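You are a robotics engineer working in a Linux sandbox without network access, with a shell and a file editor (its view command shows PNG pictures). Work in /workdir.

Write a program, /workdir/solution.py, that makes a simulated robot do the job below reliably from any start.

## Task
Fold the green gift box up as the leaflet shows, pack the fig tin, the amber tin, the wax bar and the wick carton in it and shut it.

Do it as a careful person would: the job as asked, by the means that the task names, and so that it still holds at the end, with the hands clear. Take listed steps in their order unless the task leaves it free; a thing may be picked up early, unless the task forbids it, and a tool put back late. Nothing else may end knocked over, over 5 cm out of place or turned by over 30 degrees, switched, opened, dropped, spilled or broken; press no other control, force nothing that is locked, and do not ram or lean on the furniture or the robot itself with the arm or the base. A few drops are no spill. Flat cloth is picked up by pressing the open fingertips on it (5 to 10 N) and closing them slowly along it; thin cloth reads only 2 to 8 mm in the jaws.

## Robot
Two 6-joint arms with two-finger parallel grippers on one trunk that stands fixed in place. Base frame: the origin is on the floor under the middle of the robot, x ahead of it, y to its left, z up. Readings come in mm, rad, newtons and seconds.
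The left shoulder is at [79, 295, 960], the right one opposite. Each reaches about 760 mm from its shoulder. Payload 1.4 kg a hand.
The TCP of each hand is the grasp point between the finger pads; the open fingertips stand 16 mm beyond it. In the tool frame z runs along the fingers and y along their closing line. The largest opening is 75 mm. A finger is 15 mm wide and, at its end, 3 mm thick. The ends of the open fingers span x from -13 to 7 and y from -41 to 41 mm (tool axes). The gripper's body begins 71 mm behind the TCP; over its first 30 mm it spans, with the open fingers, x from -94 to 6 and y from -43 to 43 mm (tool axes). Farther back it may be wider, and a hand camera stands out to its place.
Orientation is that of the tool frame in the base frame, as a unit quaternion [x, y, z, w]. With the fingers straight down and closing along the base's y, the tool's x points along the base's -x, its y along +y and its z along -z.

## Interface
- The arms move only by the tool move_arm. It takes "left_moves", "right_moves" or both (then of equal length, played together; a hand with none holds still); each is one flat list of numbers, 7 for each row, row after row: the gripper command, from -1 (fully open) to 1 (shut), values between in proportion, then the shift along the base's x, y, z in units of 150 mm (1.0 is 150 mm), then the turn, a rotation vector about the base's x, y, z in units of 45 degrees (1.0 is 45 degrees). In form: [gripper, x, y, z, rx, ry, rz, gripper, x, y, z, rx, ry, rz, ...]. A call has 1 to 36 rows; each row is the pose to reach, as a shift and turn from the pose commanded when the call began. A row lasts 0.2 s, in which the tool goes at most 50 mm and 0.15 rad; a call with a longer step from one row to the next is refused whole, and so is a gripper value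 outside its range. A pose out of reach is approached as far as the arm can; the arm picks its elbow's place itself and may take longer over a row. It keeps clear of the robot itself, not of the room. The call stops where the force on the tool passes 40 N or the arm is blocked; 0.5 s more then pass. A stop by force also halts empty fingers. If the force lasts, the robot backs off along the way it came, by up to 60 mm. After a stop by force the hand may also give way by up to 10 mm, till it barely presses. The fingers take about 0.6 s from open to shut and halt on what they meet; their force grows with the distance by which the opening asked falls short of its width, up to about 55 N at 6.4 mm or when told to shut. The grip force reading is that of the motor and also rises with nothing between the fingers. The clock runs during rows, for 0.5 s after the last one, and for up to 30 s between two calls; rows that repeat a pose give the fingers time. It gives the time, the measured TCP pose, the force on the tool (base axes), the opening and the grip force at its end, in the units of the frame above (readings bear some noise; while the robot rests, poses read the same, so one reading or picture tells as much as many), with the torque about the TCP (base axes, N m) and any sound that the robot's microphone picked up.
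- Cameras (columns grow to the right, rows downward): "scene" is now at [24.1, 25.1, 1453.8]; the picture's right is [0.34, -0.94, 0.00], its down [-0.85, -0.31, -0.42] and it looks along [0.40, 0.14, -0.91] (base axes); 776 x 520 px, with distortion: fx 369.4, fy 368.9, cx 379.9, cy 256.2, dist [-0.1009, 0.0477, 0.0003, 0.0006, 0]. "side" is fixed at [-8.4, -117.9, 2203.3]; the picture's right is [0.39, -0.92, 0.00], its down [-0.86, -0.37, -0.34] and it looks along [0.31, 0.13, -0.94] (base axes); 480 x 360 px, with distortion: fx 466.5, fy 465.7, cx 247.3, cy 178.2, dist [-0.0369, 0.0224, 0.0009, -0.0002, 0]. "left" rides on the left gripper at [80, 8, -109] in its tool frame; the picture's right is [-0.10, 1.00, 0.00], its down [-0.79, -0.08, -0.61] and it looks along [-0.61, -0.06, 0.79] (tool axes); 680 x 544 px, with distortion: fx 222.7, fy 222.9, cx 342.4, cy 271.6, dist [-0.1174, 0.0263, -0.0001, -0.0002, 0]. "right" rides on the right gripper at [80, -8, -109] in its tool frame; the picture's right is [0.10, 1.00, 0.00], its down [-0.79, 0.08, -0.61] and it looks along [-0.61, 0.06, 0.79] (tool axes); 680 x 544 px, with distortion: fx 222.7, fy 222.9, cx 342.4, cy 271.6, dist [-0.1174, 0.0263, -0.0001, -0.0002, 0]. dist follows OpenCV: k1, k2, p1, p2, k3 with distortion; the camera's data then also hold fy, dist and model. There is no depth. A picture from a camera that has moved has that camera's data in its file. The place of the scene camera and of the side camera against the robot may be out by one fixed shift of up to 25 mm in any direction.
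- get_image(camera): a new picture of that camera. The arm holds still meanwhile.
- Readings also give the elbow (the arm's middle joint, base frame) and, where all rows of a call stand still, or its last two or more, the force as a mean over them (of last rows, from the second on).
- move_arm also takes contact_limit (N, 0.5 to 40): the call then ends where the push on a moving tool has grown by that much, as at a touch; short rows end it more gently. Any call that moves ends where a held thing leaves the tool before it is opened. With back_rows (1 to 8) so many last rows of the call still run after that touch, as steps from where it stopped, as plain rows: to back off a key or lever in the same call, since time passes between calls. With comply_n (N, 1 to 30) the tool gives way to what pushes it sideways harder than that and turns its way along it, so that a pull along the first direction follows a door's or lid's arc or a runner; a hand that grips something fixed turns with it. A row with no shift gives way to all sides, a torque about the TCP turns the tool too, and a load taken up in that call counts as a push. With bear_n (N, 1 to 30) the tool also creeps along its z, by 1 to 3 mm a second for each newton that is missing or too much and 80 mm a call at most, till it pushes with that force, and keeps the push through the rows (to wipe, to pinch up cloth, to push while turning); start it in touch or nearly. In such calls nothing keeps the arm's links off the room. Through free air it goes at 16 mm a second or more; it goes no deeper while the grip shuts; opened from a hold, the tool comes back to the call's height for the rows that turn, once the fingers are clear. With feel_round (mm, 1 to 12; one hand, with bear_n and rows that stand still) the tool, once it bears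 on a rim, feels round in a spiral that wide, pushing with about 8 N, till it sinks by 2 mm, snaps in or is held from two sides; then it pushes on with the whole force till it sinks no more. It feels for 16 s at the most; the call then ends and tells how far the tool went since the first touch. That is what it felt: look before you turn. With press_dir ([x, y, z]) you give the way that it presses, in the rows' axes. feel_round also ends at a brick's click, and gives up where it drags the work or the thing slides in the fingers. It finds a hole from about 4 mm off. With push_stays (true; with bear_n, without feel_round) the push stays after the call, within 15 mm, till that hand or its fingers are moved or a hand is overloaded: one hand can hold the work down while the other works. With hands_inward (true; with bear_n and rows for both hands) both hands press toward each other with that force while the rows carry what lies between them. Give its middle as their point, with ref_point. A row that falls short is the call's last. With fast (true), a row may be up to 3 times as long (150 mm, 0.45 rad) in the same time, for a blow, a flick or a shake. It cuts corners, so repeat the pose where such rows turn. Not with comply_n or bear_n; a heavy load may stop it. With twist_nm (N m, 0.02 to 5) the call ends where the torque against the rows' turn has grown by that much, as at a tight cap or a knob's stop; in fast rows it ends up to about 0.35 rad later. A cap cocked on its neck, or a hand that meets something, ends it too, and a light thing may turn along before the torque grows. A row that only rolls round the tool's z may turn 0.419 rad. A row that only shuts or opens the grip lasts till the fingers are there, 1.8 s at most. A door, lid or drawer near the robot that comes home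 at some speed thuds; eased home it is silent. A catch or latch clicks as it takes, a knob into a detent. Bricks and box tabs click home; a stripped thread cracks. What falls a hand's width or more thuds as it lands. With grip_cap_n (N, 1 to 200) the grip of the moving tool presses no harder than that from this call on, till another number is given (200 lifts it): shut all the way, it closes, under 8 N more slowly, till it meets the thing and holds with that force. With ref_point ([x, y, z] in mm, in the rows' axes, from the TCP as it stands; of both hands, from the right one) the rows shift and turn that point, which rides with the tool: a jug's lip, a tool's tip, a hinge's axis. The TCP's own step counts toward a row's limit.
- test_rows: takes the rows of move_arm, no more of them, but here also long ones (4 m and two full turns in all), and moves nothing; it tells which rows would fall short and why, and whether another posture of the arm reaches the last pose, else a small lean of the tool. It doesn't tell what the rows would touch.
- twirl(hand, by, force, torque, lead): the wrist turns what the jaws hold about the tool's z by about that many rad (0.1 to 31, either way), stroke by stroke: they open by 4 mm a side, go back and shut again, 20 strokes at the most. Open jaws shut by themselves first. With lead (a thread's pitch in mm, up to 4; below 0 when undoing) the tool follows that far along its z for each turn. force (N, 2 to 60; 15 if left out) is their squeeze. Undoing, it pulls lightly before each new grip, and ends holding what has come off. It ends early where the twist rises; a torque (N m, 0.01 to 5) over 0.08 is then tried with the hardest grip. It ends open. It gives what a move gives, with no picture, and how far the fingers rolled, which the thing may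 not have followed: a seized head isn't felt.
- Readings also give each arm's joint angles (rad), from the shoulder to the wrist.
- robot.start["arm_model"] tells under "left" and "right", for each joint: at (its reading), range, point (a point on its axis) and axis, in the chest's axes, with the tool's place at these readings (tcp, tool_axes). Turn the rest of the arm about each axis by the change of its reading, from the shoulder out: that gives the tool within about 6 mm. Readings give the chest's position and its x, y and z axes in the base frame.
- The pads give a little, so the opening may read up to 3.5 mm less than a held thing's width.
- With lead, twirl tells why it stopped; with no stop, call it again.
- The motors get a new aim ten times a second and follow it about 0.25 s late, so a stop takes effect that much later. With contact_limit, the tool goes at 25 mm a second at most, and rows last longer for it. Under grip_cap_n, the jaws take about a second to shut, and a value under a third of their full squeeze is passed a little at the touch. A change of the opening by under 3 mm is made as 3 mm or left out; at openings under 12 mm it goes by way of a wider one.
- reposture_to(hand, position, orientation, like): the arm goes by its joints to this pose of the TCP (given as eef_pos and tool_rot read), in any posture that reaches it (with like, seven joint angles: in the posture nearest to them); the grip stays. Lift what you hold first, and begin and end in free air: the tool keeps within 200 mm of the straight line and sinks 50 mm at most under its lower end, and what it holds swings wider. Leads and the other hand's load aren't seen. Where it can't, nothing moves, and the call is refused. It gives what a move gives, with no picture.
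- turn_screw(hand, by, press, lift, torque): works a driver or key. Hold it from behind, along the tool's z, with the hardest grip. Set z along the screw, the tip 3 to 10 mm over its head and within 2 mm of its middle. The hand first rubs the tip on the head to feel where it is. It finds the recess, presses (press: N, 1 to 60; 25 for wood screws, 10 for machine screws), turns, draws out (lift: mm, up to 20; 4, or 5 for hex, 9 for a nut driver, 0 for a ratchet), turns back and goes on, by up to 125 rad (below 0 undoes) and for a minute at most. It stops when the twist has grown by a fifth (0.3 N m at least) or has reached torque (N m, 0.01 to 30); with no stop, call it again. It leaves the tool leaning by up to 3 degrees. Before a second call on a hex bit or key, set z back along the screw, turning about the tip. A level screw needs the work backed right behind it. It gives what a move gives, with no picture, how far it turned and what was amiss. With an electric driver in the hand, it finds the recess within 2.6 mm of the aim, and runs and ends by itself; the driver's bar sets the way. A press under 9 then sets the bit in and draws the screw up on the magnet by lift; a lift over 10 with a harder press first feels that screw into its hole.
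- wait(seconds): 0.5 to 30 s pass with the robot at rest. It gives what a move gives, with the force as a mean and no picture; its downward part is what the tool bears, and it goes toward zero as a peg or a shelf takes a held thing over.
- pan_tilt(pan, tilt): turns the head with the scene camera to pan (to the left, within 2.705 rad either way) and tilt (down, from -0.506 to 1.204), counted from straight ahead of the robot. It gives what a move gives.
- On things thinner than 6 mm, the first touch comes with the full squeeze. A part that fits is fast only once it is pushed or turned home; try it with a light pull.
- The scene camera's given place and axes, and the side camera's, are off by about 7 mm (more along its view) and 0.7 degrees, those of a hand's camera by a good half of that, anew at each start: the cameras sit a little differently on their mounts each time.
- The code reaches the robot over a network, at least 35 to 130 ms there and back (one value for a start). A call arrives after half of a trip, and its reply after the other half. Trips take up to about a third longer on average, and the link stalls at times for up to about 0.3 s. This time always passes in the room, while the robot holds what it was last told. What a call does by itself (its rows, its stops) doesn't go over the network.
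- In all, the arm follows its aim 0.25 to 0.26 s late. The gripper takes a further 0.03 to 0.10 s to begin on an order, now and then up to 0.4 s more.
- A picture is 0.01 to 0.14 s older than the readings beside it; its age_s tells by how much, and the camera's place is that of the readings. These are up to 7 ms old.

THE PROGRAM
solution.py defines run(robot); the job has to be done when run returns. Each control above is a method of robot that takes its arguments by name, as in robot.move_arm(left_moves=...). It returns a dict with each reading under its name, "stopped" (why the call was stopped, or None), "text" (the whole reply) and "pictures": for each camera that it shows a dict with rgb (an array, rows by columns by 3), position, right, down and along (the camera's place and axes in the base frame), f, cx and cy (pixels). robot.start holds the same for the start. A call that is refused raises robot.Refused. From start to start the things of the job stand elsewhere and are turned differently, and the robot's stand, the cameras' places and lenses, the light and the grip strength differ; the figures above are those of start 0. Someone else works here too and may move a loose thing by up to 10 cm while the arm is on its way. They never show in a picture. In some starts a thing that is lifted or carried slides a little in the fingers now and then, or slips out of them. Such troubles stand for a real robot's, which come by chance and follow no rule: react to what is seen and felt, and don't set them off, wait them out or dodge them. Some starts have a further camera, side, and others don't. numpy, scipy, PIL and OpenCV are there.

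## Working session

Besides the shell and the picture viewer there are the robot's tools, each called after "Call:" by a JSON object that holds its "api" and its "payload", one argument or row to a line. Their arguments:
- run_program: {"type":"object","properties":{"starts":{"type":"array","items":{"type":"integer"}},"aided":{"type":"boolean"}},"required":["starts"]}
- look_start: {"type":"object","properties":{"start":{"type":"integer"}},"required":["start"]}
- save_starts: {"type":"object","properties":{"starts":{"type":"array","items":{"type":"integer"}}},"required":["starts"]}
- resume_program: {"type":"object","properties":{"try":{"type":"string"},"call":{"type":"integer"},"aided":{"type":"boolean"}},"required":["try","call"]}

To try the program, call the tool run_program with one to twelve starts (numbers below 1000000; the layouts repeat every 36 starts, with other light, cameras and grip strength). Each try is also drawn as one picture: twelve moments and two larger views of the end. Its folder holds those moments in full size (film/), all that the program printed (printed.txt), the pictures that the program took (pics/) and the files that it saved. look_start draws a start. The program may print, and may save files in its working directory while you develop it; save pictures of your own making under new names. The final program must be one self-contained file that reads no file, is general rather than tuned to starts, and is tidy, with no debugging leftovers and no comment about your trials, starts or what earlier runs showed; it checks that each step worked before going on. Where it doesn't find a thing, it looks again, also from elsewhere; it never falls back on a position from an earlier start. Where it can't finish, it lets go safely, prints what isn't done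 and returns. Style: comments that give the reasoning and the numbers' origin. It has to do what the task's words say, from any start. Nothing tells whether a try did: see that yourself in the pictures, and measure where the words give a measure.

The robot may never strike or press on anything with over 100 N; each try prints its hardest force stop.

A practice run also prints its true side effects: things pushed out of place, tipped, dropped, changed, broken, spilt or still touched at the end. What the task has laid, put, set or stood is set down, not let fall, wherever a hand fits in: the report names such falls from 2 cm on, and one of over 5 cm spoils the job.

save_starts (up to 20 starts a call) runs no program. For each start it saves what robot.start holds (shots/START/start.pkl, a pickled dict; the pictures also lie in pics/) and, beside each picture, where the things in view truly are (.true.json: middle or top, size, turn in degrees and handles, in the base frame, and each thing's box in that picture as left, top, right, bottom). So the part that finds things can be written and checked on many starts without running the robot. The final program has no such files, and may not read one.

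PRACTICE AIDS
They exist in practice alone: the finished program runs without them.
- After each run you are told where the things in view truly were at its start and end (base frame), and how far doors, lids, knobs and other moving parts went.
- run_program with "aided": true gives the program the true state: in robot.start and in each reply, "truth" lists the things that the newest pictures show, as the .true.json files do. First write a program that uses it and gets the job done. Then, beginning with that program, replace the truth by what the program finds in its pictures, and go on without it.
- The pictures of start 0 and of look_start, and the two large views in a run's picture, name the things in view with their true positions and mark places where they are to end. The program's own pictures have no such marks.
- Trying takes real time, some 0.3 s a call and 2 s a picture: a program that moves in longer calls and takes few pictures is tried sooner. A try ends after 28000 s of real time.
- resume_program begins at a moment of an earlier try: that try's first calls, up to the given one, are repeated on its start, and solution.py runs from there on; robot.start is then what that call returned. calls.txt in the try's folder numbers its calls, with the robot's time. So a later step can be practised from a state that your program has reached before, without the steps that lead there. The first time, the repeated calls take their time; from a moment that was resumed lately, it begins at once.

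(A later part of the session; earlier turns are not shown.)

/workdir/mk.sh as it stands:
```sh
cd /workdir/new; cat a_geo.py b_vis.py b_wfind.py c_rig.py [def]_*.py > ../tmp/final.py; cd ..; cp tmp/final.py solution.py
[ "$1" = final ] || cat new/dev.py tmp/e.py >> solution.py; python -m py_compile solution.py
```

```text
truly, parts that move: green gift box left front ear turns from 90 (shut) to 0 (open) degrees: -0 at the start, -75.5 to 172 on the way, 89.6 at the end; green gift box left side turns from 90 (shut) to 0 (open) degrees: -0 at the start, -0 to 161 on the way, 89.5 at the end; green gift box front wall turns from 90 (shut) to 0 (open) degrees: -0 at the start, -0 to 90.6 on the way, 89.4 at the end; green gift box wall top turns from 90 (shut) to 0 (open) degrees: 0 at the start, 0 to 97.5 on the way, 85.6 at the end; green gift box inner wall turns from 90 (shut) to 0 (open) degrees: 0 at the start, 0 to 109.9 on the way, 93.5 at the end; green gift box right front ear turns from 90 (shut) to 0 (open) degrees: 0 at the start, -72.4 to 172 on the way, 89.6 at the end; green gift box right side turns from 90 (shut) to 0 (open) degrees: -0 at the start, -0 to 160.1 on the way, 90.2 at the end; green gift box left back ear turns from 90 (shut) to 0 (open) degrees: 0 at the start, -75.4 to 172 on the way, 90.2 at the end

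start 382: the program ran to its end; ended at 735 s after 395 calls; force stops 0; side effects: none; picture: runs/128_start382/film.png
truly, at the start (base frame, mm): green gift box middle [306.0, 27.0, 741.0], turned -98.0 degrees; fig tin middle [315.0, -177.0, 749.0], turned 168.0 degrees; green gift box inside top [308.0, 27.0, 742.0], turned -98.0 degrees; amber tin middle [424.0, -188.0, 749.0], turned 153.0 degrees; wax bar middle [254.0, 294.0, 749.0], turned 92.0 degrees; wick carton middle [406.0, 246.0, 749.0], turned -48.0 degrees; green gift box right side middle [291.0, -83.0, 741.0], turned to 0.0 degrees (shut 90.0, open 0.0); green gift box right front ear middle [200.0, -69.0, 741.0], turned to -0.0 degrees (shut 90.0, open 0.0); green gift box left back ear middle [410.0, 124.0, 741.0], turned to 0.0 degrees (shut 90.0, open 0.0); green gift box left side middle [322.0, 137.0, 741.0], turned to -0.0 degrees (shut 90.0, open 0.0); green gift box front wall middle [217.0, 40.0, 741.0], turned to -0.0 degrees (shut 90.0, open 0.0); green gift box wall top middle [190.0, 43.0, 741.0], turned to -0.0 degrees (shut 90.0, open 0.0); green gift box right back ear middle [379.0, -95.0, 741.0], turned to 0.0 degrees (shut 90.0, open 0.0); green gift box inner wall middle [164.0, 47.0, 741.0], turned to -0.0 degrees (shut 90.0, open 0.0); green gift box back wall middle [395.0, 14.0, 741.0], turned to -0.0 degrees (shut 90.0, open 0.0); green gift box left lid wing middle [497.0, 102.0, 741.0], turned to 0.0 degrees (shut 90.0, open 0.0)
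truly, at the end (base frame, mm): green gift box middle [337.0, 13.0, 741.0], turned 179.0 degrees; fig tin middle [297.0, 41.0, 752.0], turned 154.0 degrees; green gift box inside top [337.0, 11.0, 742.0], turned 179.0 degrees; amber tin middle [296.0, -16.0, 752.0], turned 158.0 degrees; wax bar middle [384.0, 14.0, 751.0], turned -91.0 degrees; wick carton middle [342.0, 10.0, 751.0], turned -91.0 degrees; green gift box wall top middle [338.0, 76.0, 790.0], turned to 88.5 degrees (shut 90.0, open 0.0); green gift box front wall middle [338.0, 78.0, 766.0], turned to 89.4 degrees (shut 90.0, open 0.0); green gift box left front ear middle [395.0, 74.0, 766.0], turned to 89.6 degrees (shut 90.0, open 0.0); green gift box inner wall middle [338.0, 72.0, 766.0], turned to 90.7 degrees (shut 90.0, open 0.0); green gift box lid flap middle [338.0, 68.0, 765.0], turned to 85.2 degrees (shut 90.0, open 0.0); green gift box right front ear middle [281.0, 77.0, 765.0], turned to 89.6 degrees (shut 90.0, open 0.0); green gift box back wall middle [336.0, -54.0, 766.0], turned to 87.6 degrees (shut 90.0, open 0.0); green gift box left back ear middle [395.0, -51.0, 765.0], turned to 89.9 degrees (shut 90.0, open 0.0); green gift box lid middle [337.0, 6.0, 787.0], turned to 94.5 degrees (shut 90.0, open 0.0); green gift box right back ear middle [276.0, -49.0, 765.0], turned to 90.1 degrees (shut 90.0, open 0.0)
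truly, parts that move: green gift box right side turns from 90 (shut) to 0 (open) degrees: 0 at the start, 0 to 161 on the way, 90.6 at the end; green gift box right front ear turns from 90 (shut) to 0 (open) degrees: -0 at the start, -75.7 to 172 on the way, 89.6 at the end; green gift box left back ear turns from 90 (shut) to 0 (open) degrees: 0 at the start, -71.5 to 171.6 on the way, 89.9 at the end; green gift box left side turns from 90 (shut) to 0 (open) degrees: -0 at the start, -0 to 159.8 on the way, 89.6 at the end; green gift box front wall turns from 90 (shut) to 0 (open) degrees: -0 at the start, -0 to 90.6 on the way, 89.4 at the end; green gift box wall top turns from 90 (shut) to 0 (open) degrees: -0 at the start, -0 to 99.4 on the way, 88.5 at the end; green gift box right back ear turns from 90 (shut) to 0 (open) degrees: 0 at the start, -75.6 to 170.9 on the way, 90.1 at the end; green gift box inner wall turns from 90 (shut) to 0 (open) degrees: -0 at the start, -0 to 107.4 on the way, 90.7 at the end
```

```bash
cd /workdir && md5sum solution.py tmp/final.py tmp/final_v1.py && diff -rq new old6; ./R 128 300
```

```text
4c85a2ddae1adb4e02f7b9be7e450afa  solution.py
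afc2ce54e418b2f9f2d53bf02a735d42  tmp/final.py
afc2ce54e418b2f9f2d53bf02a735d42  tmp/final_v1.py
== runs/128_start370 END OK
BLOCKED the fig tin is not where it was; TRY pack the fig tin 1 call 347; TRY pack the fig tin 2 call 361; 
FINAL fw=89 wt=86 lw=95 iw=94 bw=88 l=94 f=86 rw=95 [-23 -41 11] [29 -42 11] [-1 48 10] [-0 5 10] calls 470 1501s
== runs/128_start372 END OK
FINAL bw=88 fw=89 lw=95 wt=88 l=94 iw=92 f=86 rw=94 [-27 -41 11] [30 -41 11] [1 49 10] [-1 5 10] calls 395 1368s
== runs/128_start373 END OK
FINAL fw=89 wt=90 iw=89 bw=88 rw=94 lw=95 l=94 f=86 [-26 -41 11] [30 -42 11] [2 47 10] [0 4 10] calls 408 1380s
== runs/128_start374 END OK
BLOCKED the right side lies too flat for a finger to get under it; TRY fold the right side 1 call 39; 
FINAL fw=89 wt=88 iw=91 bw=88 lw=95 l=94 f=86 rw=95 [-25 -41 11] [30 -40 11] [2 49 10] [0 5 10] calls 458 1560s
== runs/128_start375 END OK
TRY pack the wax bar 1 call 359; 
FINAL fw=89 lw=95 wt=88 bw=88 iw=91 l=93 f=86 rw=95 [-28 -43 11] [29 -42 11] [-3 47 10] [0 5 10] calls 422 1467s
== runs/128_start376 END OK
TRY pack the wax bar 1 call 377; TRY pack the wick carton 1 call 403; BLOCKED the wick carton is not where it was; TRY pack the wick carton 2 call 412; TRY pack the wick carton 3 call 423; BLOCKED the wick carton is not where it was; TRY pack the wick carton 4 call 430; 
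FINAL fw=89 bw=88 wt=88 iw=91 rw=94 l=95 lw=94 f=85 [-27 -42 11] [31 -41 11] [1 46 10] [-4 3 10] calls 483 1617s
== runs/128_start377 END OK
BLOCKED the fig tin is not between the fingers; TRY pack the fig tin 1 call 332; 
FINAL fw=89 wt=87 iw=92 bw=88 rw=94 lw=94 l=94 f=86 [-25 -40 11] [33 -41 11] [-1 47 10] [-3 6 10] calls 420 1391s
== runs/128_start378 END OK
FINAL fw=89 wt=88 bw=88 iw=91 lw=95 l=94 rw=95 f=86 [-25 -40 11] [30 -40 11] [1 48 10] [-1 5 10] calls 435 1513s
== runs/128_start379 END OK
BLOCKED the amber tin is not where it was; TRY fold the right side 1 call 110; TRY fold the right side 2 call 135; BLOCKED the amber tin is not where it was; TRY put the amber tin aside 1 call 195; 
FINAL fw=89 wt=89 iw=91 bw=88 rw=96 lw=96 l=94 f=86 [-23 -41 11] [31 -41 11] [1 49 10] [3 5 10] calls 483 1634s
== runs/128_start380 END OK
FINAL rw=95 fw=89 wt=88 bw=88 iw=92 l=94 lw=95 f=86 [-27 -42 11] [30 -43 11] [-1 48 10] [1 5 10] calls 397 1393s
== runs/128_start381 END OK
FINAL fw=89 wt=86 iw=94 bw=88 lw=95 l=93 rw=94 f=86 [-24 -40 11] [32 -42 11] [1 49 10] [1 6 10] calls 428 1504s
== runs/128_start382 END OK
FINAL fw=89 wt=88 iw=91 bw=88 lw=95 rw=94 l=94 f=85 [-27 -40 11] [30 -40 11] [-2 47 10] [3 5 10] calls 395 1364s
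```

```bash
cd /workdir && sh mk.sh final && md5sum solution.py && ./U 128_start376 "TRY pack the wick carton 0" "TRY shut" 130 | grep -vE "^ \. " | head -40; echo; ./U 128_start379 "TRY fold the right side 0" "TRY fold the left front ear" 130 | grep -vE "^ \. " | head -30
```

```text
afc2ce54e418b2f9f2d53bf02a735d42  solution.py
TRY pack the wick carton 0 call 389
390  l [-194 -135 55] is [-192 -138 56] F [1 1 1] w50.6 g0  
   sight 391 wick carton 0.98 [205 231 26] off [0 4] z 749.0 tilt 0
   sight 391 wick carton 0.98 [205 231 26] off [0 4] z 749.0 tilt 0
392  l [-192 -136 12] is [-192 -139 12] F [-1 -0 2] w50.6 g0  
393  l [-192 -136 3] is [-192 -141 5] F [-1 -2 5] w50.6 g0  
394  l [-192 -136 3] is [-192 -141 5] F [-1 -1 3] w29.5 g9  
395  l [-202 -82 25] is [-203 -82 24] F [-1 2 -2] w29.5 g8  
396  l [-202 -82 14] is [-201 -84 12] F [1 0 2] w29.5 g9  
397  l [-202 -82 3] is [-202 -85 3] F [0 -1 5] w29.5 g9  
398  l [-202 -82 4] is [-201 -87 4] F [-1 2 -2] w45.5 g0  
399  l [-202 -82 70] is [-203 -80 69] F [-1 1 -2] w45.5 g0  
   sight 400 wick carton 0.98 [257 244 75] off [1 1] z 749.0 tilt 0
401  l [-187 17 166] is [-186 17 163] F [0 -3 0] w45.5 g0  
   look 402 s  412/468  box [339 38] -90 off [2 -10 -0] -1.4  
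   sight 403 wick carton 0.95 [260 243 75] off [5 -1] z 749.0 tilt 0
  => pack the wick carton False | rs=91 rfe=90 rbe=90 fw=89 bw=17 ls=90 lbe=90 wt=88 iw=91 rw=95 l=5 lw=95 lfe=90 f=54
TRY pack the wick carton 1 call 403
404  l [-205 -84 55] is [-204 -85 55] F [-1 -1 2] w51.5 g0  
   sight 405 wick carton 0.97 [203 188 74] off [2 5] z 749.0 tilt 0
   sight 405 wick carton 0.97 [203 188 74] off [2 5] z 749.0 tilt 0
BLOCKED the wick carton is not where it was
406  l [-205 -84 55] is [-203 -86 54] F [-1 0 1] w75.0 g0  
407  l [-186 18 164] is [-186 16 163] F [1 -4 -1] w75.0 g0  
   sight 408 wick carton 0.00 
   look 409 s  413/471  box [339 38] -90 off [2 -10 -0] -1.3  
   sight 410 wick carton 0.64 [203 174 88] off [14 4] z 749.0 tilt 0
   sight 411 wick carton 0.00 
   sight 412 wick carton 0.90 [194 170 73] off [5 -0] z 749.0 tilt 0
  => pack the wick carton False | rs=91 rfe=90 rbe=90 fw=89 bw=17 ls=90 lbe=90 wt=88 iw=91 rw=95 l=5 lw=95 lfe=90 f=54
TRY pack the wick carton 2 call 412
413  l [-149 -136 55] is [-150 -139 55] F [-0 -1 2] w75.0 g0  
   sight 414 wick carton 0.97 [190 175 73] off [1 5] z 749.0 tilt 0
   sight 414 wick carton 0.97 [190 175 73] off [1 5] z 749.0 tilt 0
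415  l [-155 -144 5] is [-156 -149 5] F [-0 -1 3] w74.9 g0  
416  l [-155 -144 5] is [-157 -149 5] F [0 0 2] w30.9 g12  
417  l [-156 -54 5] is [-155 -56 5] F [1 -3 1] w30.7 g11  
418  l [-156 -54 5] is [-152 -52 6] F [1 -0 1] w74.9 g0  
419  l [-156 -54 70] is [-156 -55 70] F [1 -1 -2] w75.0 g0  
   sight 420 wick carton 0.97 [257 171 40] off [1 3] z 749.0 tilt 0

TRY fold the right side 0 call 70
71  l [-0 90 79] is [-1 88 77] F [-4 1 -0] w40.0 g0  
   look 72 l  183/193 [-1 -1 -0] box [348 44] -15 off [-15 7 1] 1.6  
73  l [-0 87 21] is [1 86 21] F [0 0 2] w40.0 g0  
74  l [-0 87 21] is [-1 86 20] F [0 0 1] w1.6 g59  ls=88
75  l [29 52 21] is [27 53 20] F [-3 1 2] w1.6 g60  ls=91 BOX[403 -4 741 -1 0]
76  l [0 86 79] is [-1 88 77] F [-1 0 -1] w39.4 g0  ls=85
   look 77 l  166/179 [-0 -2 -1] box [389 2] -0 off [-14 6 0] 0.9  
78  l [-31 222 114] is [-32 223 112] F [3 0 0] w39.4 g0  
79  r [0 -103 76] is [-2 -103 74] F [-3 -2 1] w75.1 g0  
80  r [0 -103 11] is [-0 -102 11] F [0 -0 3] w75.1 g0  
   look 81 r  157/162 [-0 -0 0] box [389 3] -0 off [-14 7 0] 0.9  
82  r [0 -100 0] is [-2 -102 -4] F [1 -1 24] w65.6 g4  
83  r [0 -96 14] is [-2 -97 12] F [2 1 21] w58.3 g6  rs=39
84  r [0 -99 55] is [-0 -100 54] F [7 4 -2] w75.1 g0  rs=15 BOX[403 -2 741 -1 0]
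85  r [-30 -227 115] is [-31 -230 114] F [4 -0 -0] w75.1 g0  
86  l [0 15 14] is [1 15 14] F [1 0 2]  
87  l [0 15 0] is [-2 16 -2] F [-2 3 15]  
88  r [0 -150 25] is [-2 -149 25] F [-1 -1 2]  
89  r [-0 -146 7] is [-1 -145 12] F [-1 -1 4]  
   look 90 r  164/170 [2 -2 0] box [389 4] -0 off [-14 6 0] 0.8 rs=14(15) 
91  r [-0 -127 1] is [-1 -133 9] F [-4 -8 7]  
92  r [-0 -130 3] is [3 -133 13] F [2 -5 0]  
93  r [-0 -128 10] is [4 -132 15] F [2 -4 -1]  
94  r [-0 -125 16] is [-1 -117 21] F [1 1 -2]  
95  r [-0 -121 21] is [1 -116 23] F [2 -0 -3]  
96  r [-0 -116 26] is [2 -114 26] F [2 -1 -2]  
97  r [0 -105 33] is [1 -93 41] F [1 -0 -2]  
98  r [0 -95 36] is [1 -93 37] F [-2 -1 0]  
99  r [-0 -85 37] is [-0 -83 37] F [-2 -1 1]  
```

Call:
{"api": "run_program", "payload": {
  "starts": [384,385,386,387,388,389,390,391,392,393,394,395]
}}

```text
start 384: the program ran to its end; ended at 735 s after 410 calls; force stops 0; side effects: none; picture: runs/129_start384/film.png
truly, at the start (base frame, mm): green gift box middle [437.0, -11.0, 741.0], turned -92.0 degrees; fig tin middle [429.0, -307.0, 749.0], turned 133.0 degrees; green gift box inside top [439.0, -11.0, 742.0], turned -92.0 degrees; amber tin middle [445.0, -209.0, 749.0], turned 79.0 degrees; wax bar middle [291.0, 159.0, 749.0], turned 69.0 degrees; wick carton middle [415.0, 211.0, 749.0], turned -148.0 degrees; green gift box left front ear middle [349.0, 102.0, 741.0], turned to -0.0 degrees (shut 90.0, open 0.0); green gift box wall top middle [320.0, -7.0, 741.0], turned to -0.0 degrees (shut 90.0, open 0.0); green gift box inner wall middle [293.0, -6.0, 741.0], turned to -0.0 degrees (shut 90.0, open 0.0); green gift box front wall middle [347.0, -8.0, 741.0], turned to -0.0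 degrees (shut 90.0, open 0.0); green gift box left side middle [441.0, 100.0, 741.0], turned to -0.0 degrees (shut 90.0, open 0.0); green gift box right front ear middle [342.0, -118.0, 741.0], turned to -0.0 degrees (shut 90.0, open 0.0); green gift box left back ear middle [530.0, 97.0, 741.0], turned to 0.0 degrees (shut 90.0, open 0.0); green gift box back wall middle [527.0, -14.0, 741.0], turned to -0.0 degrees (shut 90.0, open 0.0); green gift box right side middle [434.0, -121.0, 741.0], turned to -0.0 degrees (shut 90.0, open 0.0); kettle switch middle [507.0, -787.0, 838.0], turned to 0.0 degrees (shut 0.0, open 14.0)
truly, at the end (base frame, mm): green gift box middle [333.0, 18.0, 741.0], turned -178.0 degrees; fig tin middle [292.0, 43.0, 752.0], turned -134.0 degrees; green gift box inside top [333.0, 16.0, 742.0], turned -178.0 degrees; amber tin middle [293.0, -15.0, 752.0], turned 126.0 degrees; wax bar middle [381.0, 20.0, 751.0], turned -89.0 degrees; wick carton middle [339.0, 17.0, 751.0], turned 92.0 degrees; green gift box wall top middle [331.0, 81.0, 790.0], turned to 88.5 degrees (shut 90.0, open 0.0); green gift box front wall middle [331.0, 84.0, 766.0], turned to 89.4 degrees (shut 90.0, open 0.0); green gift box left front ear middle [388.0, 83.0, 766.0], turned to 89.6 degrees (shut 90.0, open 0.0); green gift box inner wall middle [331.0, 78.0, 766.0], turned to 90.6 degrees (shut 90.0, open 0.0); green gift box lid flap middle [331.0, 74.0, 768.0], turned to 86.5 degrees (shut 90.0, open 0.0); green gift box right front ear middle [274.0, 79.0, 766.0], turned to 89.6 degrees (shut 90.0, open 0.0); green gift box back wall middle [335.0, -49.0, 766.0], turned to 87.6 degrees (shut 90.0, open 0.0); green gift box left back ear middle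 [395.0, -43.0, 766.0], turned to 90.3 degrees (shut 90.0, open 0.0); green gift box right back ear middle [275.0, -47.0, 766.0], turned to 90.2 degrees (shut 90.0, open 0.0); green gift box lid middle [333.0, 12.0, 789.0], turned to 93.3 degrees (shut 90.0, open 0.0)
truly, parts that move: green gift box left front ear turns from 90 (shut) to 0 (open) degrees: -0 at the start, -46.2 to 172 on the way, 89.6 at the end; green gift box wall top turns from 90 (shut) to 0 (open) degrees: -0 at the start, -0 to 100.4 on the way, 88.5 at the end; green gift box inner wall turns from 90 (shut) to 0 (open) degrees: -0 at the start, -0 to 108.1 on the way, 90.6 at the end; green gift box front wall turns from 90 (shut) to 0 (open) degrees: -0 at the start, -0 to 90.6 on the way, 89.4 at the end; green gift box left side turns from 90 (shut) to 0 (open) degrees: -0 at the start, -0 to 153.3 on the way, 89.5 at the end; green gift box right front ear turns from 90 (shut) to 0 (open) degrees: -0 at the start, -74.2 to 171.9 on the way, 89.6 at the end; green gift box left back ear turns from 90 (shut) to 0 (open) degrees: 0 at the start, -46.1 to 172 on the way, 90.3 at the end; green gift box back wall turns from 90 (shut) to 0 (open) degrees: -0 at the start, -0.3 to 90.6 on the way, 87.6 at the end
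put the amber tin aside: the amber tin is not where it was
The box is folded, packed and shut.

start 385: the program ran to its end; ended at 814 s after 426 calls; force stops 0; side effects: none; picture: runs/129_start385/film.png
truly, at the start (base frame, mm): green gift box middle [491.0, -64.0, 741.0], turned -119.0 degrees; fig tin middle [358.0, -251.0, 749.0], turned 62.0 degrees; green gift box inside top [493.0, -65.0, 742.0], turned -119.0 degrees; amber tin middle [526.0, -277.0, 749.0], turned -72.0 degrees; wax bar middle [401.0, 185.0, 749.0], turned 63.0 degrees; wick carton middle [515.0, 263.0, 749.0], turned 163.0 degrees; green gift box inner wall middle [366.0, 6.0, 741.0], turned to -0.0 degrees (shut 90.0, open 0.0); green gift box wall top middle [389.0, -7.0, 741.0], turned to -0.0 degrees (shut 90.0, open 0.0); green gift box left front ear middle [465.0, 77.0, 741.0], turned to -0.0 degrees (shut 90.0, open 0.0); green gift box front wall middle [413.0, -20.0, 741.0], turned to -0.0 degrees (shut 90.0, open 0.0); green gift box right front ear middle [357.0, -116.0, 741.0], turned to -0.0 degrees (shut 90.0, open 0.0); green gift box right side middle [437.0, -161.0, 741.0], turned to -0.0 degrees (shut 90.0, open 0.0); green gift box left side middle [545.0, 33.0, 741.0], turned to -0.0 degrees (shut 90.0, open 0.0); green gift box right back ear middle [515.0, -204.0, 741.0], turned to 0.0 degrees (shut 90.0, open 0.0); green gift box back wall middle [570.0, -108.0, 741.0], turned to -0.0 degrees (shut 90.0, open 0.0); green gift box left back ear middle [623.0, -11.0, 741.0], turned to 0.0 degrees (shut 90.0, open 0.0)
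truly, at the end (base frame, mm): green gift box middle [355.0, -5.0, 741.0], turned -179.0 degrees; fig tin middle [314.0, 20.0, 752.0], turned 50.0 degrees; green gift box inside top [355.0, -6.0, 742.0], turned -179.0 degrees; amber tin middle [315.0, -37.0, 752.0], turned -44.0 degrees; wax bar middle [402.0, -4.0, 751.0], turned 91.0 degrees; wick carton middle [360.0, -3.0, 751.0], turned 91.0 degrees; green gift box wall top middle [354.0, 58.0, 790.0], turned to 88.9 degrees (shut 90.0, open 0.0); green gift box front wall middle [353.0, 61.0, 766.0], turned to 89.4 degrees (shut 90.0, open 0.0); green gift box inner wall middle [354.0, 55.0, 766.0], turned to 90.2 degrees (shut 90.0, open 0.0); green gift box back wall middle [356.0, -72.0, 766.0], turned to 87.6 degrees (shut 90.0, open 0.0); green gift box lid flap middle [354.0, 51.0, 766.0], turned to 85.6 degrees (shut 90.0, open 0.0); green gift box left front ear middle [411.0, 59.0, 766.0], turned to 89.6 degrees (shut 90.0, open 0.0); green gift box right front ear middle [297.0, 57.0, 765.0], turned to 89.6 degrees (shut 90.0, open 0.0); green gift box right back ear middle [297.0, -69.0, 765.0], turned to 89.9 degrees (shut 90.0, open 0.0); green gift box left back ear middle [416.0, -67.0, 765.0], turned to 89.5 degrees (shut 90.0, open 0.0); green gift box lid middle [355.0, -11.0, 788.0], turned to 94.2 degrees (shut 90.0, open 0.0)
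truly, parts that move: green gift box inner wall turns from 90 (shut) to 0 (open) degrees: -0 at the start, -0 to 108.2 on the way, 90.2 at the end; green gift box wall top turns from 90 (shut) to 0 (open) degrees: -0 at the start, -0 to 101.3 on the way, 88.9 at the end; green gift box left front ear turns from 90 (shut) to 0 (open) degrees: -0 at the start, -74.3 to 172 on the way, 89.6 at the end; green gift box front wall turns from 90 (shut) to 0 (open) degrees: -0 at the start, -0 to 90.6 on the way, 89.4 at the end; green gift box right front ear turns from 90 (shut) to 0 (open) degrees: -0 at the start, -56.9 to 169.8 on the way, 89.6 at the end; green gift box right side turns from 90 (shut) to 0 (open) degrees: -0 at the start, -0 to 155.9 on the way, 90.7 at the end; green gift box left side turns from 90 (shut) to 0 (open) degrees: -0 at the start, -0 to 160.6 on the way, 89.7 at the end; green gift box right back ear turns from 90 (shut) to 0 (open) degrees: 0 at the start, -56.8 to 170.5 on the way, 89.9 at the end
The box is folded, packed and shut.

start 386: the program ran to its end; ended at 723 s after 406 calls; force stops 0; side effects: none; picture: runs/129_start386/film.png
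truly, at the start (base frame, mm): green gift box middle [360.0, -46.0, 741.0], turned -103.0 degrees; fig tin middle [319.0, -230.0, 749.0], turned -21.0 degrees; green gift box inside top [361.0, -46.0, 742.0], turned -103.0 degrees; amber tin middle [403.0, -301.0, 749.0], turned -26.0 degrees; wax bar middle [455.0, 212.0, 749.0], turned 172.0 degrees; wick carton middle [325.0, 269.0, 749.0], turned -125.0 degrees; green gift box right back ear middle [421.0, -174.0, 741.0], turned to 0.0 degrees (shut 90.0, open 0.0); green gift box right side middle [334.0, -154.0, 741.0], turned to 0.0 degrees (shut 90.0, open 0.0); green gift box left front ear middle [296.0, 82.0, 741.0], turned to -0.0 degrees (shut 90.0, open 0.0); green gift box right lid wing middle [510.0, -185.0, 741.0], turned to 0.0 degrees (shut 90.0, open 0.0); green gift box right front ear middle [245.0, -132.0, 741.0], turned to -0.0 degrees (shut 90.0, open 0.0); green gift box left side middle [385.0, 62.0, 741.0], turned to -0.0 degrees (shut 90.0, open 0.0); green gift box back wall middle [447.0, -67.0, 741.0], turned to -0.0 degrees (shut 90.0, open 0.0); green gift box front wall middle [272.0, -25.0, 741.0], turned to -0.0 degrees (shut 90.0, open 0.0); green gift box wall top middle [246.0, -19.0, 741.0], turned to -0.0 degrees (shut 90.0, open 0.0); green gift box lid middle [531.0, -87.0, 741.0], turned to -0.0 degrees (shut 90.0, open 0.0)
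truly, at the end (base frame, mm): green gift box middle [360.0, -14.0, 741.0], turned 179.0 degrees; fig tin middle [320.0, 13.0, 752.0], turned -34.0 degrees; green gift box inside top [360.0, -16.0, 742.0], turned 179.0 degrees; amber tin middle [320.0, -44.0, 752.0], turned -62.0 degrees; wax bar middle [411.0, -17.0, 751.0], turned 87.0 degrees; wick carton middle [365.0, -14.0, 751.0], turned 89.0 degrees; green gift box wall top middle [360.0, 49.0, 790.0], turned to 87.8 degrees (shut 90.0, open 0.0); green gift box front wall middle [360.0, 52.0, 766.0], turned to 89.4 degrees (shut 90.0, open 0.0); green gift box inner wall middle [360.0, 46.0, 766.0], turned to 91.3 degrees (shut 90.0, open 0.0); green gift box back wall middle [359.0, -81.0, 766.0], turned to 87.6 degrees (shut 90.0, open 0.0); green gift box lid flap middle [360.0, 42.0, 765.0], turned to 85.4 degrees (shut 90.0, open 0.0); green gift box left front ear middle [418.0, 48.0, 766.0], turned to 89.6 degrees (shut 90.0, open 0.0); green gift box right front ear middle [304.0, 49.0, 765.0], turned to 89.6 degrees (shut 90.0, open 0.0); green gift box right back ear middle [300.0, -76.0, 765.0], turned to 90.0 degrees (shut 90.0, open 0.0); green gift box left back ear middle [419.0, -78.0, 765.0], turned to 89.7 degrees (shut 90.0, open 0.0); green gift box lid middle [360.0, -20.0, 788.0], turned to 94.3 degrees (shut 90.0, open 0.0)
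truly, parts that move: green gift box right back ear turns from 90 (shut) to 0 (open) degrees: 0 at the start, -73.8 to 172 on the way, 90 at the end; green gift box right side turns from 90 (shut) to 0 (open) degrees: 0 at the start, 0 to 160.5 on the way, 91.5 at the end; green gift box left front ear turns from 90 (shut) to 0 (open) degrees: -0 at the start, -37.1 to 170.3 on the way, 89.6 at the end; green gift box right lid wing turns from 90 (shut) to 0 (open) degrees: 0 at the start, 0 to 172 on the way, 94.4 at the end; green gift box right front ear turns from 90 (shut) to 0 (open) degrees: -0 at the start, -73.9 to 172 on the way, 89.6 at the end; green gift box left side turns from 90 (shut) to 0 (open) degrees: -0 at the start, -0 to 150.7 on the way, 89.6 at the end; green gift box back wall turns from 90 (shut) to 0 (open) degrees: -0 at the start, -0.7 to 90.6 on the way, 87.6 at the end; green gift box front wall turns from 90 (shut) to 0 (open) degrees: -0 at the start, -0 to 90.6 on the way, 89.4 at the end
The box is folded, packed and shut.

start 387: the program ran to its end; ended at 804 s after 451 calls; force stops 0; side effects: none; picture: runs/129_start387/film.png
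truly, at the start (base frame, mm): green gift box middle [432.0, 71.0, 741.0], turned -103.0 degrees; fig tin middle [271.0, -103.0, 749.0], turned 102.0 degrees; green gift box inside top [434.0, 71.0, 742.0], turned -103.0 degrees; amber tin middle [440.0, -132.0, 749.0], turned 4.0 degrees; wax bar middle [433.0, 386.0, 749.0], turned -63.0 degrees; wick carton middle [530.0, 305.0, 749.0], turned -27.0 degrees; slat thirty of the second blind middle [162.0, 755.0, 944.0], turned to 0.0 degrees (shut -45.0, open 35.0); slat twenty-nine of the second blind middle [162.0, 755.0, 989.0], turned to 0.0 degrees (shut -45.0, open 35.0); slat thirty-one of the second blind middle [162.0, 755.0, 899.0], turned to 0.0 degrees (shut -45.0, open 35.0); slat twenty-eight of the second blind middle [162.0, 755.0, 1035.0], turned to 0.0 degrees (shut -45.0, open 35.0); slat thirty-two of the second blind middle [162.0, 755.0, 854.0], turned to 0.0 degrees (shut -45.0, open 35.0); green gift box right front ear middle [318.0, -16.0, 741.0], turned to -0.0 degrees (shut 90.0, open 0.0); green gift box right side middle [408.0, -37.0, 741.0], turned to -0.0 degrees (shut 90.0, open 0.0); slat twenty-seven of the second blind middle [162.0, 755.0, 1080.0], turned to 0.0 degrees (shut -45.0, open 35.0); slat thirty-three of the second blind middle [162.0, 755.0, 809.0], turned to 0.0 degrees (shut -45.0, open 35.0); slat twenty-six of the second blind middle [162.0, 755.0, 1125.0], turned to 0.0 degrees (shut -45.0, open 35.0)
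truly, at the end (base frame, mm): green gift box middle [341.0, 76.0, 741.0], turned -164.0 degrees; fig tin middle [295.0, 87.0, 752.0], turned -81.0 degrees; green gift box inside top [342.0, 75.0, 742.0], turned -164.0 degrees; amber tin middle [310.0, 38.0, 752.0], turned 22.0 degrees; wax bar middle [386.0, 90.0, 751.0], turned -75.0 degrees; wick carton middle [346.0, 79.0, 751.0], turned -75.0 degrees; green gift box wall top middle [324.0, 137.0, 790.0], turned to 89.1 degrees (shut 90.0, open 0.0); green gift box left front ear middle [380.0, 152.0, 766.0], turned to 89.6 degrees (shut 90.0, open 0.0); green gift box front wall middle [324.0, 140.0, 766.0], turned to 89.4 degrees (shut 90.0, open 0.0); green gift box inner wall middle [325.0, 134.0, 766.0], turned to 90.0 degrees (shut 90.0, open 0.0); green gift box lid flap middle [326.0, 130.0, 766.0], turned to 85.5 degrees (shut 90.0, open 0.0); green gift box right front ear middle [270.0, 122.0, 765.0], turned to 89.6 degrees (shut 90.0, open 0.0); green gift box left side middle [425.0, 100.0, 766.0], turned to 89.6 degrees (shut 90.0, open 0.0); green gift box left lid wing middle [421.0, 94.0, 769.0], turned to 93.8 degrees (shut 90.0, open 0.0); green gift box lid middle [343.0, 70.0, 788.0], turned to 94.3 degrees (shut 90.0, open 0.0); green gift box right lid wing middle [264.0, 51.0, 769.0], turned to 94.1 degrees (shut 90.0, open 0.0)
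truly, parts that move: slat thirty of the second blind turns from -45 (shut) to 35 (open) degrees: 0 at the start, 0 to 0 on the way, 0 at the end; slat twenty-nine of the second blind turns from -45 (shut) to 35 (open) degrees: 0 at the start, 0 to 0 on the way, 0 at the end; slat thirty-one of the second blind turns from -45 (shut) to 35 (open) degrees: 0 at the start, 0 to 0 on the way, 0 at the end; slat twenty-eight of the second blind turns from -45 (shut) to 35 (open) degrees: 0 at the start, 0 to 0 on the way, 0 at the end; slat thirty-two of the second blind turns from -45 (shut) to 35 (open) degrees: 0 at the start, 0 to 0 on the way, 0 at the end; green gift box right front ear turns from 90 (shut) to 0 (open) degrees: -0 at the start, -37.1 to 165.9 on the way, 89.6 at the end; green gift box right side turns from 90 (shut) to 0 (open) degrees: -0 at the start, -0 to 150.5 on the way, 91.5 at the end; slat twenty-seven of the second blind turns from -45 (shut) to 35 (open) degrees: 0 at the start, 0 to 0 on the way, 0 at the end
The box is folded, packed and shut.

start 388: the program ran to its end; ended at 783 s after 441 calls; force stops 0; side effects: none; picture: runs/129_start388/film.png
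truly, at the start (base frame, mm): green gift box middle [339.0, -6.0, 741.0], turned -87.0 degrees; fig tin middle [263.0, -211.0, 749.0], turned -106.0 degrees; green gift box inside top [341.0, -6.0, 742.0], turned -87.0 degrees; amber tin middle [445.0, -319.0, 749.0], turned 116.0 degrees; wax bar middle [510.0, 175.0, 749.0], turned -177.0 degrees; wick carton middle [431.0, 287.0, 749.0], turned 124.0 degrees; green gift box right side middle [345.0, -117.0, 741.0], turned to 0.0 degrees (shut 90.0, open 0.0); green gift box right back ear middle [435.0, -111.0, 741.0], turned to 0.0 degrees (shut 90.0, open 0.0); green gift box right front ear middle [254.0, -122.0, 741.0], turned to -0.0 degrees (shut 90.0, open 0.0); green gift box left front ear middle [241.0, 99.0, 741.0], turned to -0.0 degrees (shut 90.0, open 0.0); green gift box back wall middle [429.0, -1.0, 741.0], turned to -0.0 degrees (shut 90.0, open 0.0); green gift box right lid wing middle [523.0, -97.0, 741.0], turned to 0.0 degrees (shut 90.0, open 0.0); green gift box front wall middle [249.0, -11.0, 741.0], turned to -0.0 degrees (shut 90.0, open 0.0); green gift box left side middle [333.0, 104.0, 741.0], turned to 0.0 degrees (shut 90.0, open 0.0); green gift box wall top middle [222.0, -13.0, 741.0], turned to -0.0 degrees (shut 90.0, open 0.0); green gift box inner wall middle [196.0, -14.0, 741.0], turned to -0.0 degrees (shut 90.0, open 0.0)
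truly, at the end (base frame, mm): green gift box middle [367.0, 1.0, 741.0], turned -180.0 degrees; fig tin middle [326.0, 25.0, 752.0], turned 33.0 degrees; green gift box inside top [367.0, -1.0, 742.0], turned -180.0 degrees; amber tin middle [327.0, -29.0, 752.0], turned -177.0 degrees; wax bar middle [415.0, 1.0, 751.0], turned 90.0 degrees; wick carton middle [373.0, 1.0, 751.0], turned 91.0 degrees; green gift box wall top middle [367.0, 64.0, 790.0], turned to 86.3 degrees (shut 90.0, open 0.0); green gift box front wall middle [367.0, 66.0, 766.0], turned to 89.4 degrees (shut 90.0, open 0.0); green gift box inner wall middle [367.0, 60.0, 766.0], turned to 92.9 degrees (shut 90.0, open 0.0); green gift box back wall middle [368.0, -66.0, 766.0], turned to 87.6 degrees (shut 90.0, open 0.0); green gift box lid flap middle [367.0, 56.0, 765.0], turned to 85.1 degrees (shut 90.0, open 0.0); green gift box left front ear middle [424.0, 64.0, 766.0], turned to 89.6 degrees (shut 90.0, open 0.0); green gift box right back ear middle [309.0, -62.0, 765.0], turned to 90.0 degrees (shut 90.0, open 0.0); green gift box left back ear middle [427.0, -62.0, 765.0], turned to 89.7 degrees (shut 90.0, open 0.0); green gift box lid middle [367.0, -6.0, 787.0], turned to 94.6 degrees (shut 90.0, open 0.0); green gift box right lid wing middle [286.0, -4.0, 769.0], turned to 93.1 degrees (shut 90.0, open 0.0)
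truly, parts that move: green gift box right side turns from 90 (shut) to 0 (open) degrees: 0 at the start, 0 to 160.1 on the way, 91.5 at the end; green gift box right back ear turns from 90 (shut) to 0 (open) degrees: 0 at the start, -72.4 to 172 on the way, 90 at the end; green gift box right front ear turns from 90 (shut) to 0 (open) degrees: -0 at the start, -72.5 to 172 on the way, 89.6 at the end; green gift box left front ear turns from 90 (shut) to 0 (open) degrees: -0 at the start, -75.5 to 171.7 on the way, 89.6 at the end; green gift box back wall turns from 90 (shut) to 0 (open) degrees: -0 at the start, -0.2 to 90.6 on the way, 87.6 at the end; green gift box right lid wing turns from 90 (shut) to 0 (open) degrees: 0 at the start, 0 to 172 on the way, 93.1 at the end; green gift box front wall turns from 90 (shut) to 0 (open) degrees: -0 at the start, -0 to 90.6 on the way, 89.4 at the end; green gift box left side turns from 90 (shut) to 0 (open) degrees: 0 at the start, 0 to 160.9 on the way, 89.6 at the end
pack the fig tin: the fig tin is not where it was
The box is folded, packed and shut.

start 389: the program ran to its end; ended at 811 s after 437 calls; force stops 0; side effects: none; picture: runs/129_start389/film.png
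truly, at the start (base frame, mm): green gift box middle [399.0, -73.0, 741.0], turned -107.0 degrees; fig tin middle [516.0, -300.0, 749.0], turned -159.0 degrees; green gift box inside top [401.0, -73.0, 742.0], turned -107.0 degrees; amber tin middle [415.0, -347.0, 749.0], turned -84.0 degrees; wax bar middle [370.0, 173.0, 749.0], turned -36.0 degrees; wick carton middle [437.0, 281.0, 749.0], turned 84.0 degrees; green gift box inner wall middle [262.0, -31.0, 741.0], turned to -0.0 degrees (shut 90.0, open 0.0); green gift box left front ear middle [343.0, 60.0, 741.0], turned to -0.0 degrees (shut 90.0, open 0.0); green gift box wall top middle [287.0, -39.0, 741.0], turned to -0.0 degrees (shut 90.0, open 0.0); green gift box front wall middle [313.0, -46.0, 741.0], turned to -0.0 degrees (shut 90.0, open 0.0); green gift box left side middle [431.0, 33.0, 741.0], turned to -0.0 degrees (shut 90.0, open 0.0); green gift box right front ear middle [279.0, -152.0, 741.0], turned to -0.0 degrees (shut 90.0, open 0.0); green gift box right side middle [367.0, -178.0, 741.0], turned to -0.0 degrees (shut 90.0, open 0.0); green gift box left back ear middle [517.0, 7.0, 741.0], turned to 0.0 degrees (shut 90.0, open 0.0); green gift box back wall middle [486.0, -99.0, 741.0], turned to -0.0 degrees (shut 90.0, open 0.0); kettle switch middle [457.0, -837.0, 838.0], turned to 0.0 degrees (shut 0.0, open 14.0)
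truly, at the end (base frame, mm): green gift box middle [348.0, 25.0, 741.0], turned -178.0 degrees; fig tin middle [306.0, 48.0, 752.0], turned -69.0 degrees; green gift box inside top [348.0, 23.0, 742.0], turned -178.0 degrees; amber tin middle [309.0, -9.0, 752.0], turned -97.0 degrees; wax bar middle [396.0, 27.0, 751.0], turned -87.0 degrees; wick carton middle [353.0, 26.0, 751.0], turned -87.0 degrees; green gift box wall top middle [345.0, 88.0, 790.0], turned to 88.8 degrees (shut 90.0, open 0.0); green gift box front wall middle [345.0, 91.0, 766.0], turned to 89.4 degrees (shut 90.0, open 0.0); green gift box inner wall middle [345.0, 84.0, 766.0], turned to 90.4 degrees (shut 90.0, open 0.0); green gift box left front ear middle [402.0, 90.0, 766.0], turned to 89.6 degrees (shut 90.0, open 0.0); green gift box lid flap middle [345.0, 80.0, 765.0], turned to 85.2 degrees (shut 90.0, open 0.0); green gift box right front ear middle [289.0, 85.0, 765.0], turned to 89.6 degrees (shut 90.0, open 0.0); green gift box back wall middle [351.0, -42.0, 766.0], turned to 87.6 degrees (shut 90.0, open 0.0); green gift box left back ear middle [410.0, -35.0, 765.0], turned to 89.7 degrees (shut 90.0, open 0.0); green gift box right back ear middle [291.0, -41.0, 765.0], turned to 89.9 degrees (shut 90.0, open 0.0); green gift box lid middle [348.0, 18.0, 787.0], turned to 94.6 degrees (shut 90.0, open 0.0)
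truly, parts that move: green gift box inner wall turns from 90 (shut) to 0 (open) degrees: -0 at the start, -0 to 100.3 on the way, 90.4 at the end; green gift box left front ear turns from 90 (shut) to 0 (open) degrees: -0 at the start, -72 to 172 on the way, 89.6 at the end; green gift box wall top turns from 90 (shut) to 0 (open) degrees: -0 at the start, -0 to 98.6 on the way, 88.8 at the end; green gift box front wall turns from 90 (shut) to 0 (open) degrees: -0 at the start, -0 to 90.6 on the way, 89.4 at the end; green gift box left side turns from 90 (shut) to 0 (open) degrees: -0 at the start, -0 to 160.2 on the way, 89.6 at the end; green gift box right front ear turns from 90 (shut) to 0 (open) degrees: -0 at the start, -74.8 to 172 on the way, 89.6 at the end; green gift box right side turns from 90 (shut) to 0 (open) degrees: -0 at the start, -0 to 160.7 on the way, 90.9 at the end; green gift box left back ear turns from 90 (shut) to 0 (open) degrees: 0 at the start, -71.9 to 172 on the way, 89.7 at the end
pack the fig tin: the fig tin is not where it was
pack the fig tin: the fig tin is not where it was
The box is folded, packed and shut.

start 390: the program ran to its end; ended at 788 s after 421 calls; force stops 1, the hardest at 40 N; side effects: none; picture: runs/129_start390/film.png
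truly, at the start (base frame, mm): green gift box middle [367.0, 93.0, 741.0], turned -104.0 degrees; fig tin middle [348.0, -173.0, 749.0], turned -103.0 degrees; green gift box inside top [368.0, 92.0, 742.0], turned -104.0 degrees; amber tin middle [411.0, -255.0, 749.0], turned -124.0 degrees; wax bar middle [328.0, 340.0, 749.0], turned -132.0 degrees; wick carton middle [509.0, 308.0, 749.0], turned 108.0 degrees; green gift box left side middle [394.0, 200.0, 741.0], turned to -0.0 degrees (shut 90.0, open 0.0); green gift box left front ear middle [305.0, 222.0, 741.0], turned to -0.0 degrees (shut 90.0, open 0.0); green gift box right side middle [340.0, -15.0, 741.0], turned to -0.0 degrees (shut 90.0, open 0.0); green gift box right back ear middle [426.0, -36.0, 741.0], turned to 0.0 degrees (shut 90.0, open 0.0); green gift box right front ear middle [251.0, 8.0, 741.0], turned to -0.0 degrees (shut 90.0, open 0.0); green gift box left back ear middle [480.0, 178.0, 741.0], turned to 0.0 degrees (shut 90.0, open 0.0); green gift box front wall middle [279.0, 115.0, 741.0], turned to -0.0 degrees (shut 90.0, open 0.0); green gift box wall top middle [253.0, 121.0, 741.0], turned to -0.0 degrees (shut 90.0, open 0.0); green gift box inner wall middle [227.0, 128.0, 741.0], turned to -0.0 degrees (shut 90.0, open 0.0); green gift box right lid wing middle [515.0, -49.0, 741.0], turned to 0.0 degrees (shut 90.0, open 0.0)
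truly, at the end (base frame, mm): green gift box middle [317.0, 54.0, 741.0], turned -174.0 degrees; fig tin middle [274.0, 76.0, 752.0], turned -10.0 degrees; green gift box inside top [317.0, 53.0, 742.0], turned -174.0 degrees; amber tin middle [281.0, 19.0, 752.0], turned -101.0 degrees; wax bar middle [365.0, 60.0, 751.0], turned 96.0 degrees; wick carton middle [324.0, 56.0, 751.0], turned 96.0 degrees; green gift box left front ear middle [368.0, 123.0, 766.0], turned to 89.6 degrees (shut 90.0, open 0.0); green gift box wall top middle [311.0, 117.0, 790.0], turned to 89.8 degrees (shut 90.0, open 0.0); green gift box front wall middle [310.0, 120.0, 766.0], turned to 89.4 degrees (shut 90.0, open 0.0); green gift box inner wall middle [311.0, 114.0, 766.0], turned to 89.4 degrees (shut 90.0, open 0.0); green gift box lid flap middle [311.0, 110.0, 767.0], turned to 86.0 degrees (shut 90.0, open 0.0); green gift box left side middle [403.0, 63.0, 766.0], turned to 89.5 degrees (shut 90.0, open 0.0); green gift box left lid wing middle [398.0, 59.0, 770.0], turned to 95.8 degrees (shut 90.0, open 0.0); green gift box lid middle [318.0, 48.0, 788.0], turned to 93.7 degrees (shut 90.0, open 0.0); green gift box right lid wing middle [238.0, 42.0, 770.0], turned to 95.3 degrees (shut 90.0, open 0.0); green gift box left back ear middle [383.0, -2.0, 766.0], turned to 89.4 degrees (shut 90.0, open 0.0)
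truly, parts that move: green gift box left side turns from 90 (shut) to 0 (open) degrees: -0 at the start, -0 to 150.4 on the way, 89.5 at the end; green gift box left front ear turns from 90 (shut) to 0 (open) degrees: -0 at the start, -36.2 to 170.7 on the way, 89.6 at the end; green gift box right side turns from 90 (shut) to 0 (open) degrees: -0 at the start, -0 to 160.4 on the way, 91.2 at the end; green gift box right back ear turns from 90 (shut) to 0 (open) degrees: 0 at the start, -73.4 to 170.6 on the way, 89.7 at the end; green gift box right front ear turns from 90 (shut) to 0 (open) degrees: -0 at the start, -73.4 to 172 on the way, 89.6 at the end; green gift box left back ear turns from 90 (shut) to 0 (open) degrees: 0 at the start, -36.1 to 172 on the way, 89.4 at the end; green gift box front wall turns from 90 (shut) to 0 (open) degrees: -0 at the start, -0 to 90.6 on the way, 89.4 at the end; green gift box wall top turns from 90 (shut) to 0 (open) degrees: -0 at the start, -0.3 to 100.5 on the way, 89.8 at the end
fold and lock the front wall: stopped in row 6 (right hand): the force on the tool passed its limit at 40 N (the readings are from after the stop); the commanded pose is now the measured one
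The box is folded, packed and shut.

start 391: the program ran to its end; ended at 786 s after 418 calls; force stops 0; side effects: none; picture: runs/129_start391/film.png
truly, at the start (base frame, mm): green gift box middle [276.0, 95.0, 741.0], turned -95.0 degrees; fig tin middle [503.0, -169.0, 749.0], turned 94.0 degrees; green gift box inside top [278.0, 95.0, 742.0], turned -95.0 degrees; amber tin middle [329.0, -137.0, 749.0], turned -133.0 degrees; wax bar middle [335.0, 291.0, 749.0], turned -157.0 degrees; wick carton middle [389.0, 442.0, 749.0], turned 21.0 degrees; green gift box right side middle [266.0, -15.0, 741.0], turned to 0.0 degrees (shut 90.0, open 0.0); green gift box left side middle [286.0, 205.0, 741.0], turned to 0.0 degrees (shut 90.0, open 0.0); green gift box right back ear middle [355.0, -23.0, 741.0], turned to 0.0 degrees (shut 90.0, open 0.0); green gift box right front ear middle [175.0, -7.0, 741.0], turned to -0.0 degrees (shut 90.0, open 0.0); green gift box left front ear middle [194.0, 213.0, 741.0], turned to -0.0 degrees (shut 90.0, open 0.0); green gift box left back ear middle [375.0, 197.0, 741.0], turned to 0.0 degrees (shut 90.0, open 0.0); green gift box back wall middle [366.0, 87.0, 741.0], turned to -0.0 degrees (shut 90.0, open 0.0); green gift box front wall middle [186.0, 103.0, 741.0], turned to -0.0 degrees (shut 90.0, open 0.0); green gift box wall top middle [159.0, 105.0, 741.0], turned to -0.0 degrees (shut 90.0, open 0.0); green gift box right lid wing middle [445.0, -22.0, 741.0], turned to 0.0 degrees (shut 90.0, open 0.0)
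truly, at the end (base frame, mm): green gift box middle [304.0, 93.0, 741.0], turned -173.0 degrees; fig tin middle [260.0, 118.0, 752.0], turned 179.0 degrees; green gift box inside top [305.0, 91.0, 742.0], turned -173.0 degrees; amber tin middle [267.0, 60.0, 752.0], turned -109.0 degrees; wax bar middle [354.0, 98.0, 751.0], turned 96.0 degrees; wick carton middle [311.0, 95.0, 751.0], turned -83.0 degrees; green gift box left front ear middle [354.0, 162.0, 766.0], turned to 89.6 degrees (shut 90.0, open 0.0); green gift box wall top middle [297.0, 155.0, 790.0], turned to 87.7 degrees (shut 90.0, open 0.0); green gift box front wall middle [297.0, 158.0, 766.0], turned to 89.4 degrees (shut 90.0, open 0.0); green gift box lid flap middle [298.0, 148.0, 769.0], turned to 86.9 degrees (shut 90.0, open 0.0); green gift box inner wall middle [297.0, 152.0, 766.0], turned to 91.5 degrees (shut 90.0, open 0.0); green gift box left lid wing middle [385.0, 99.0, 771.0], turned to 96.0 degrees (shut 90.0, open 0.0); green gift box left side middle [390.0, 103.0, 766.0], turned to 89.4 degrees (shut 90.0, open 0.0); green gift box lid middle [305.0, 86.0, 789.0], turned to 92.8 degrees (shut 90.0, open 0.0); green gift box right front ear middle [241.0, 148.0, 765.0], turned to 89.6 degrees (shut 90.0, open 0.0); green gift box left back ear middle [372.0, 37.0, 766.0], turned to 89.4 degrees (shut 90.0, open 0.0)
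truly, parts that move: green gift box right side turns from 90 (shut) to 0 (open) degrees: 0 at the start, 0 to 160.5 on the way, 90.9 at the end; green gift box left side turns from 90 (shut) to 0 (open) degrees: 0 at the start, 0 to 160.2 on the way, 89.4 at the end; green gift box right back ear turns from 90 (shut) to 0 (open) degrees: 0 at the start, -73.8 to 170.4 on the way, 89.5 at the end; green gift box right front ear turns from 90 (shut) to 0 (open) degrees: -0 at the start, -73.8 to 172 on the way, 89.6 at the end; green gift box left front ear turns from 90 (shut) to 0 (open) degrees: -0 at the start, -73.3 to 172 on the way, 89.6 at the end; green gift box left back ear turns from 90 (shut) to 0 (open) degrees: 0 at the start, -73.3 to 169.4 on the way, 89.4 at the end; green gift box back wall turns from 90 (shut) to 0 (open) degrees: -0 at the start, -0.3 to 90.5 on the way, 87.5 at the end; green gift box front wall turns from 90 (shut) to 0 (open) degrees: -0 at the start, -0 to 90.6 on the way, 89.4 at the end
The box is folded, packed and shut.

start 392: the program ran to its end; ended at 838 s after 442 calls; force stops 0; side effects: none; picture: runs/129_start392/film.png
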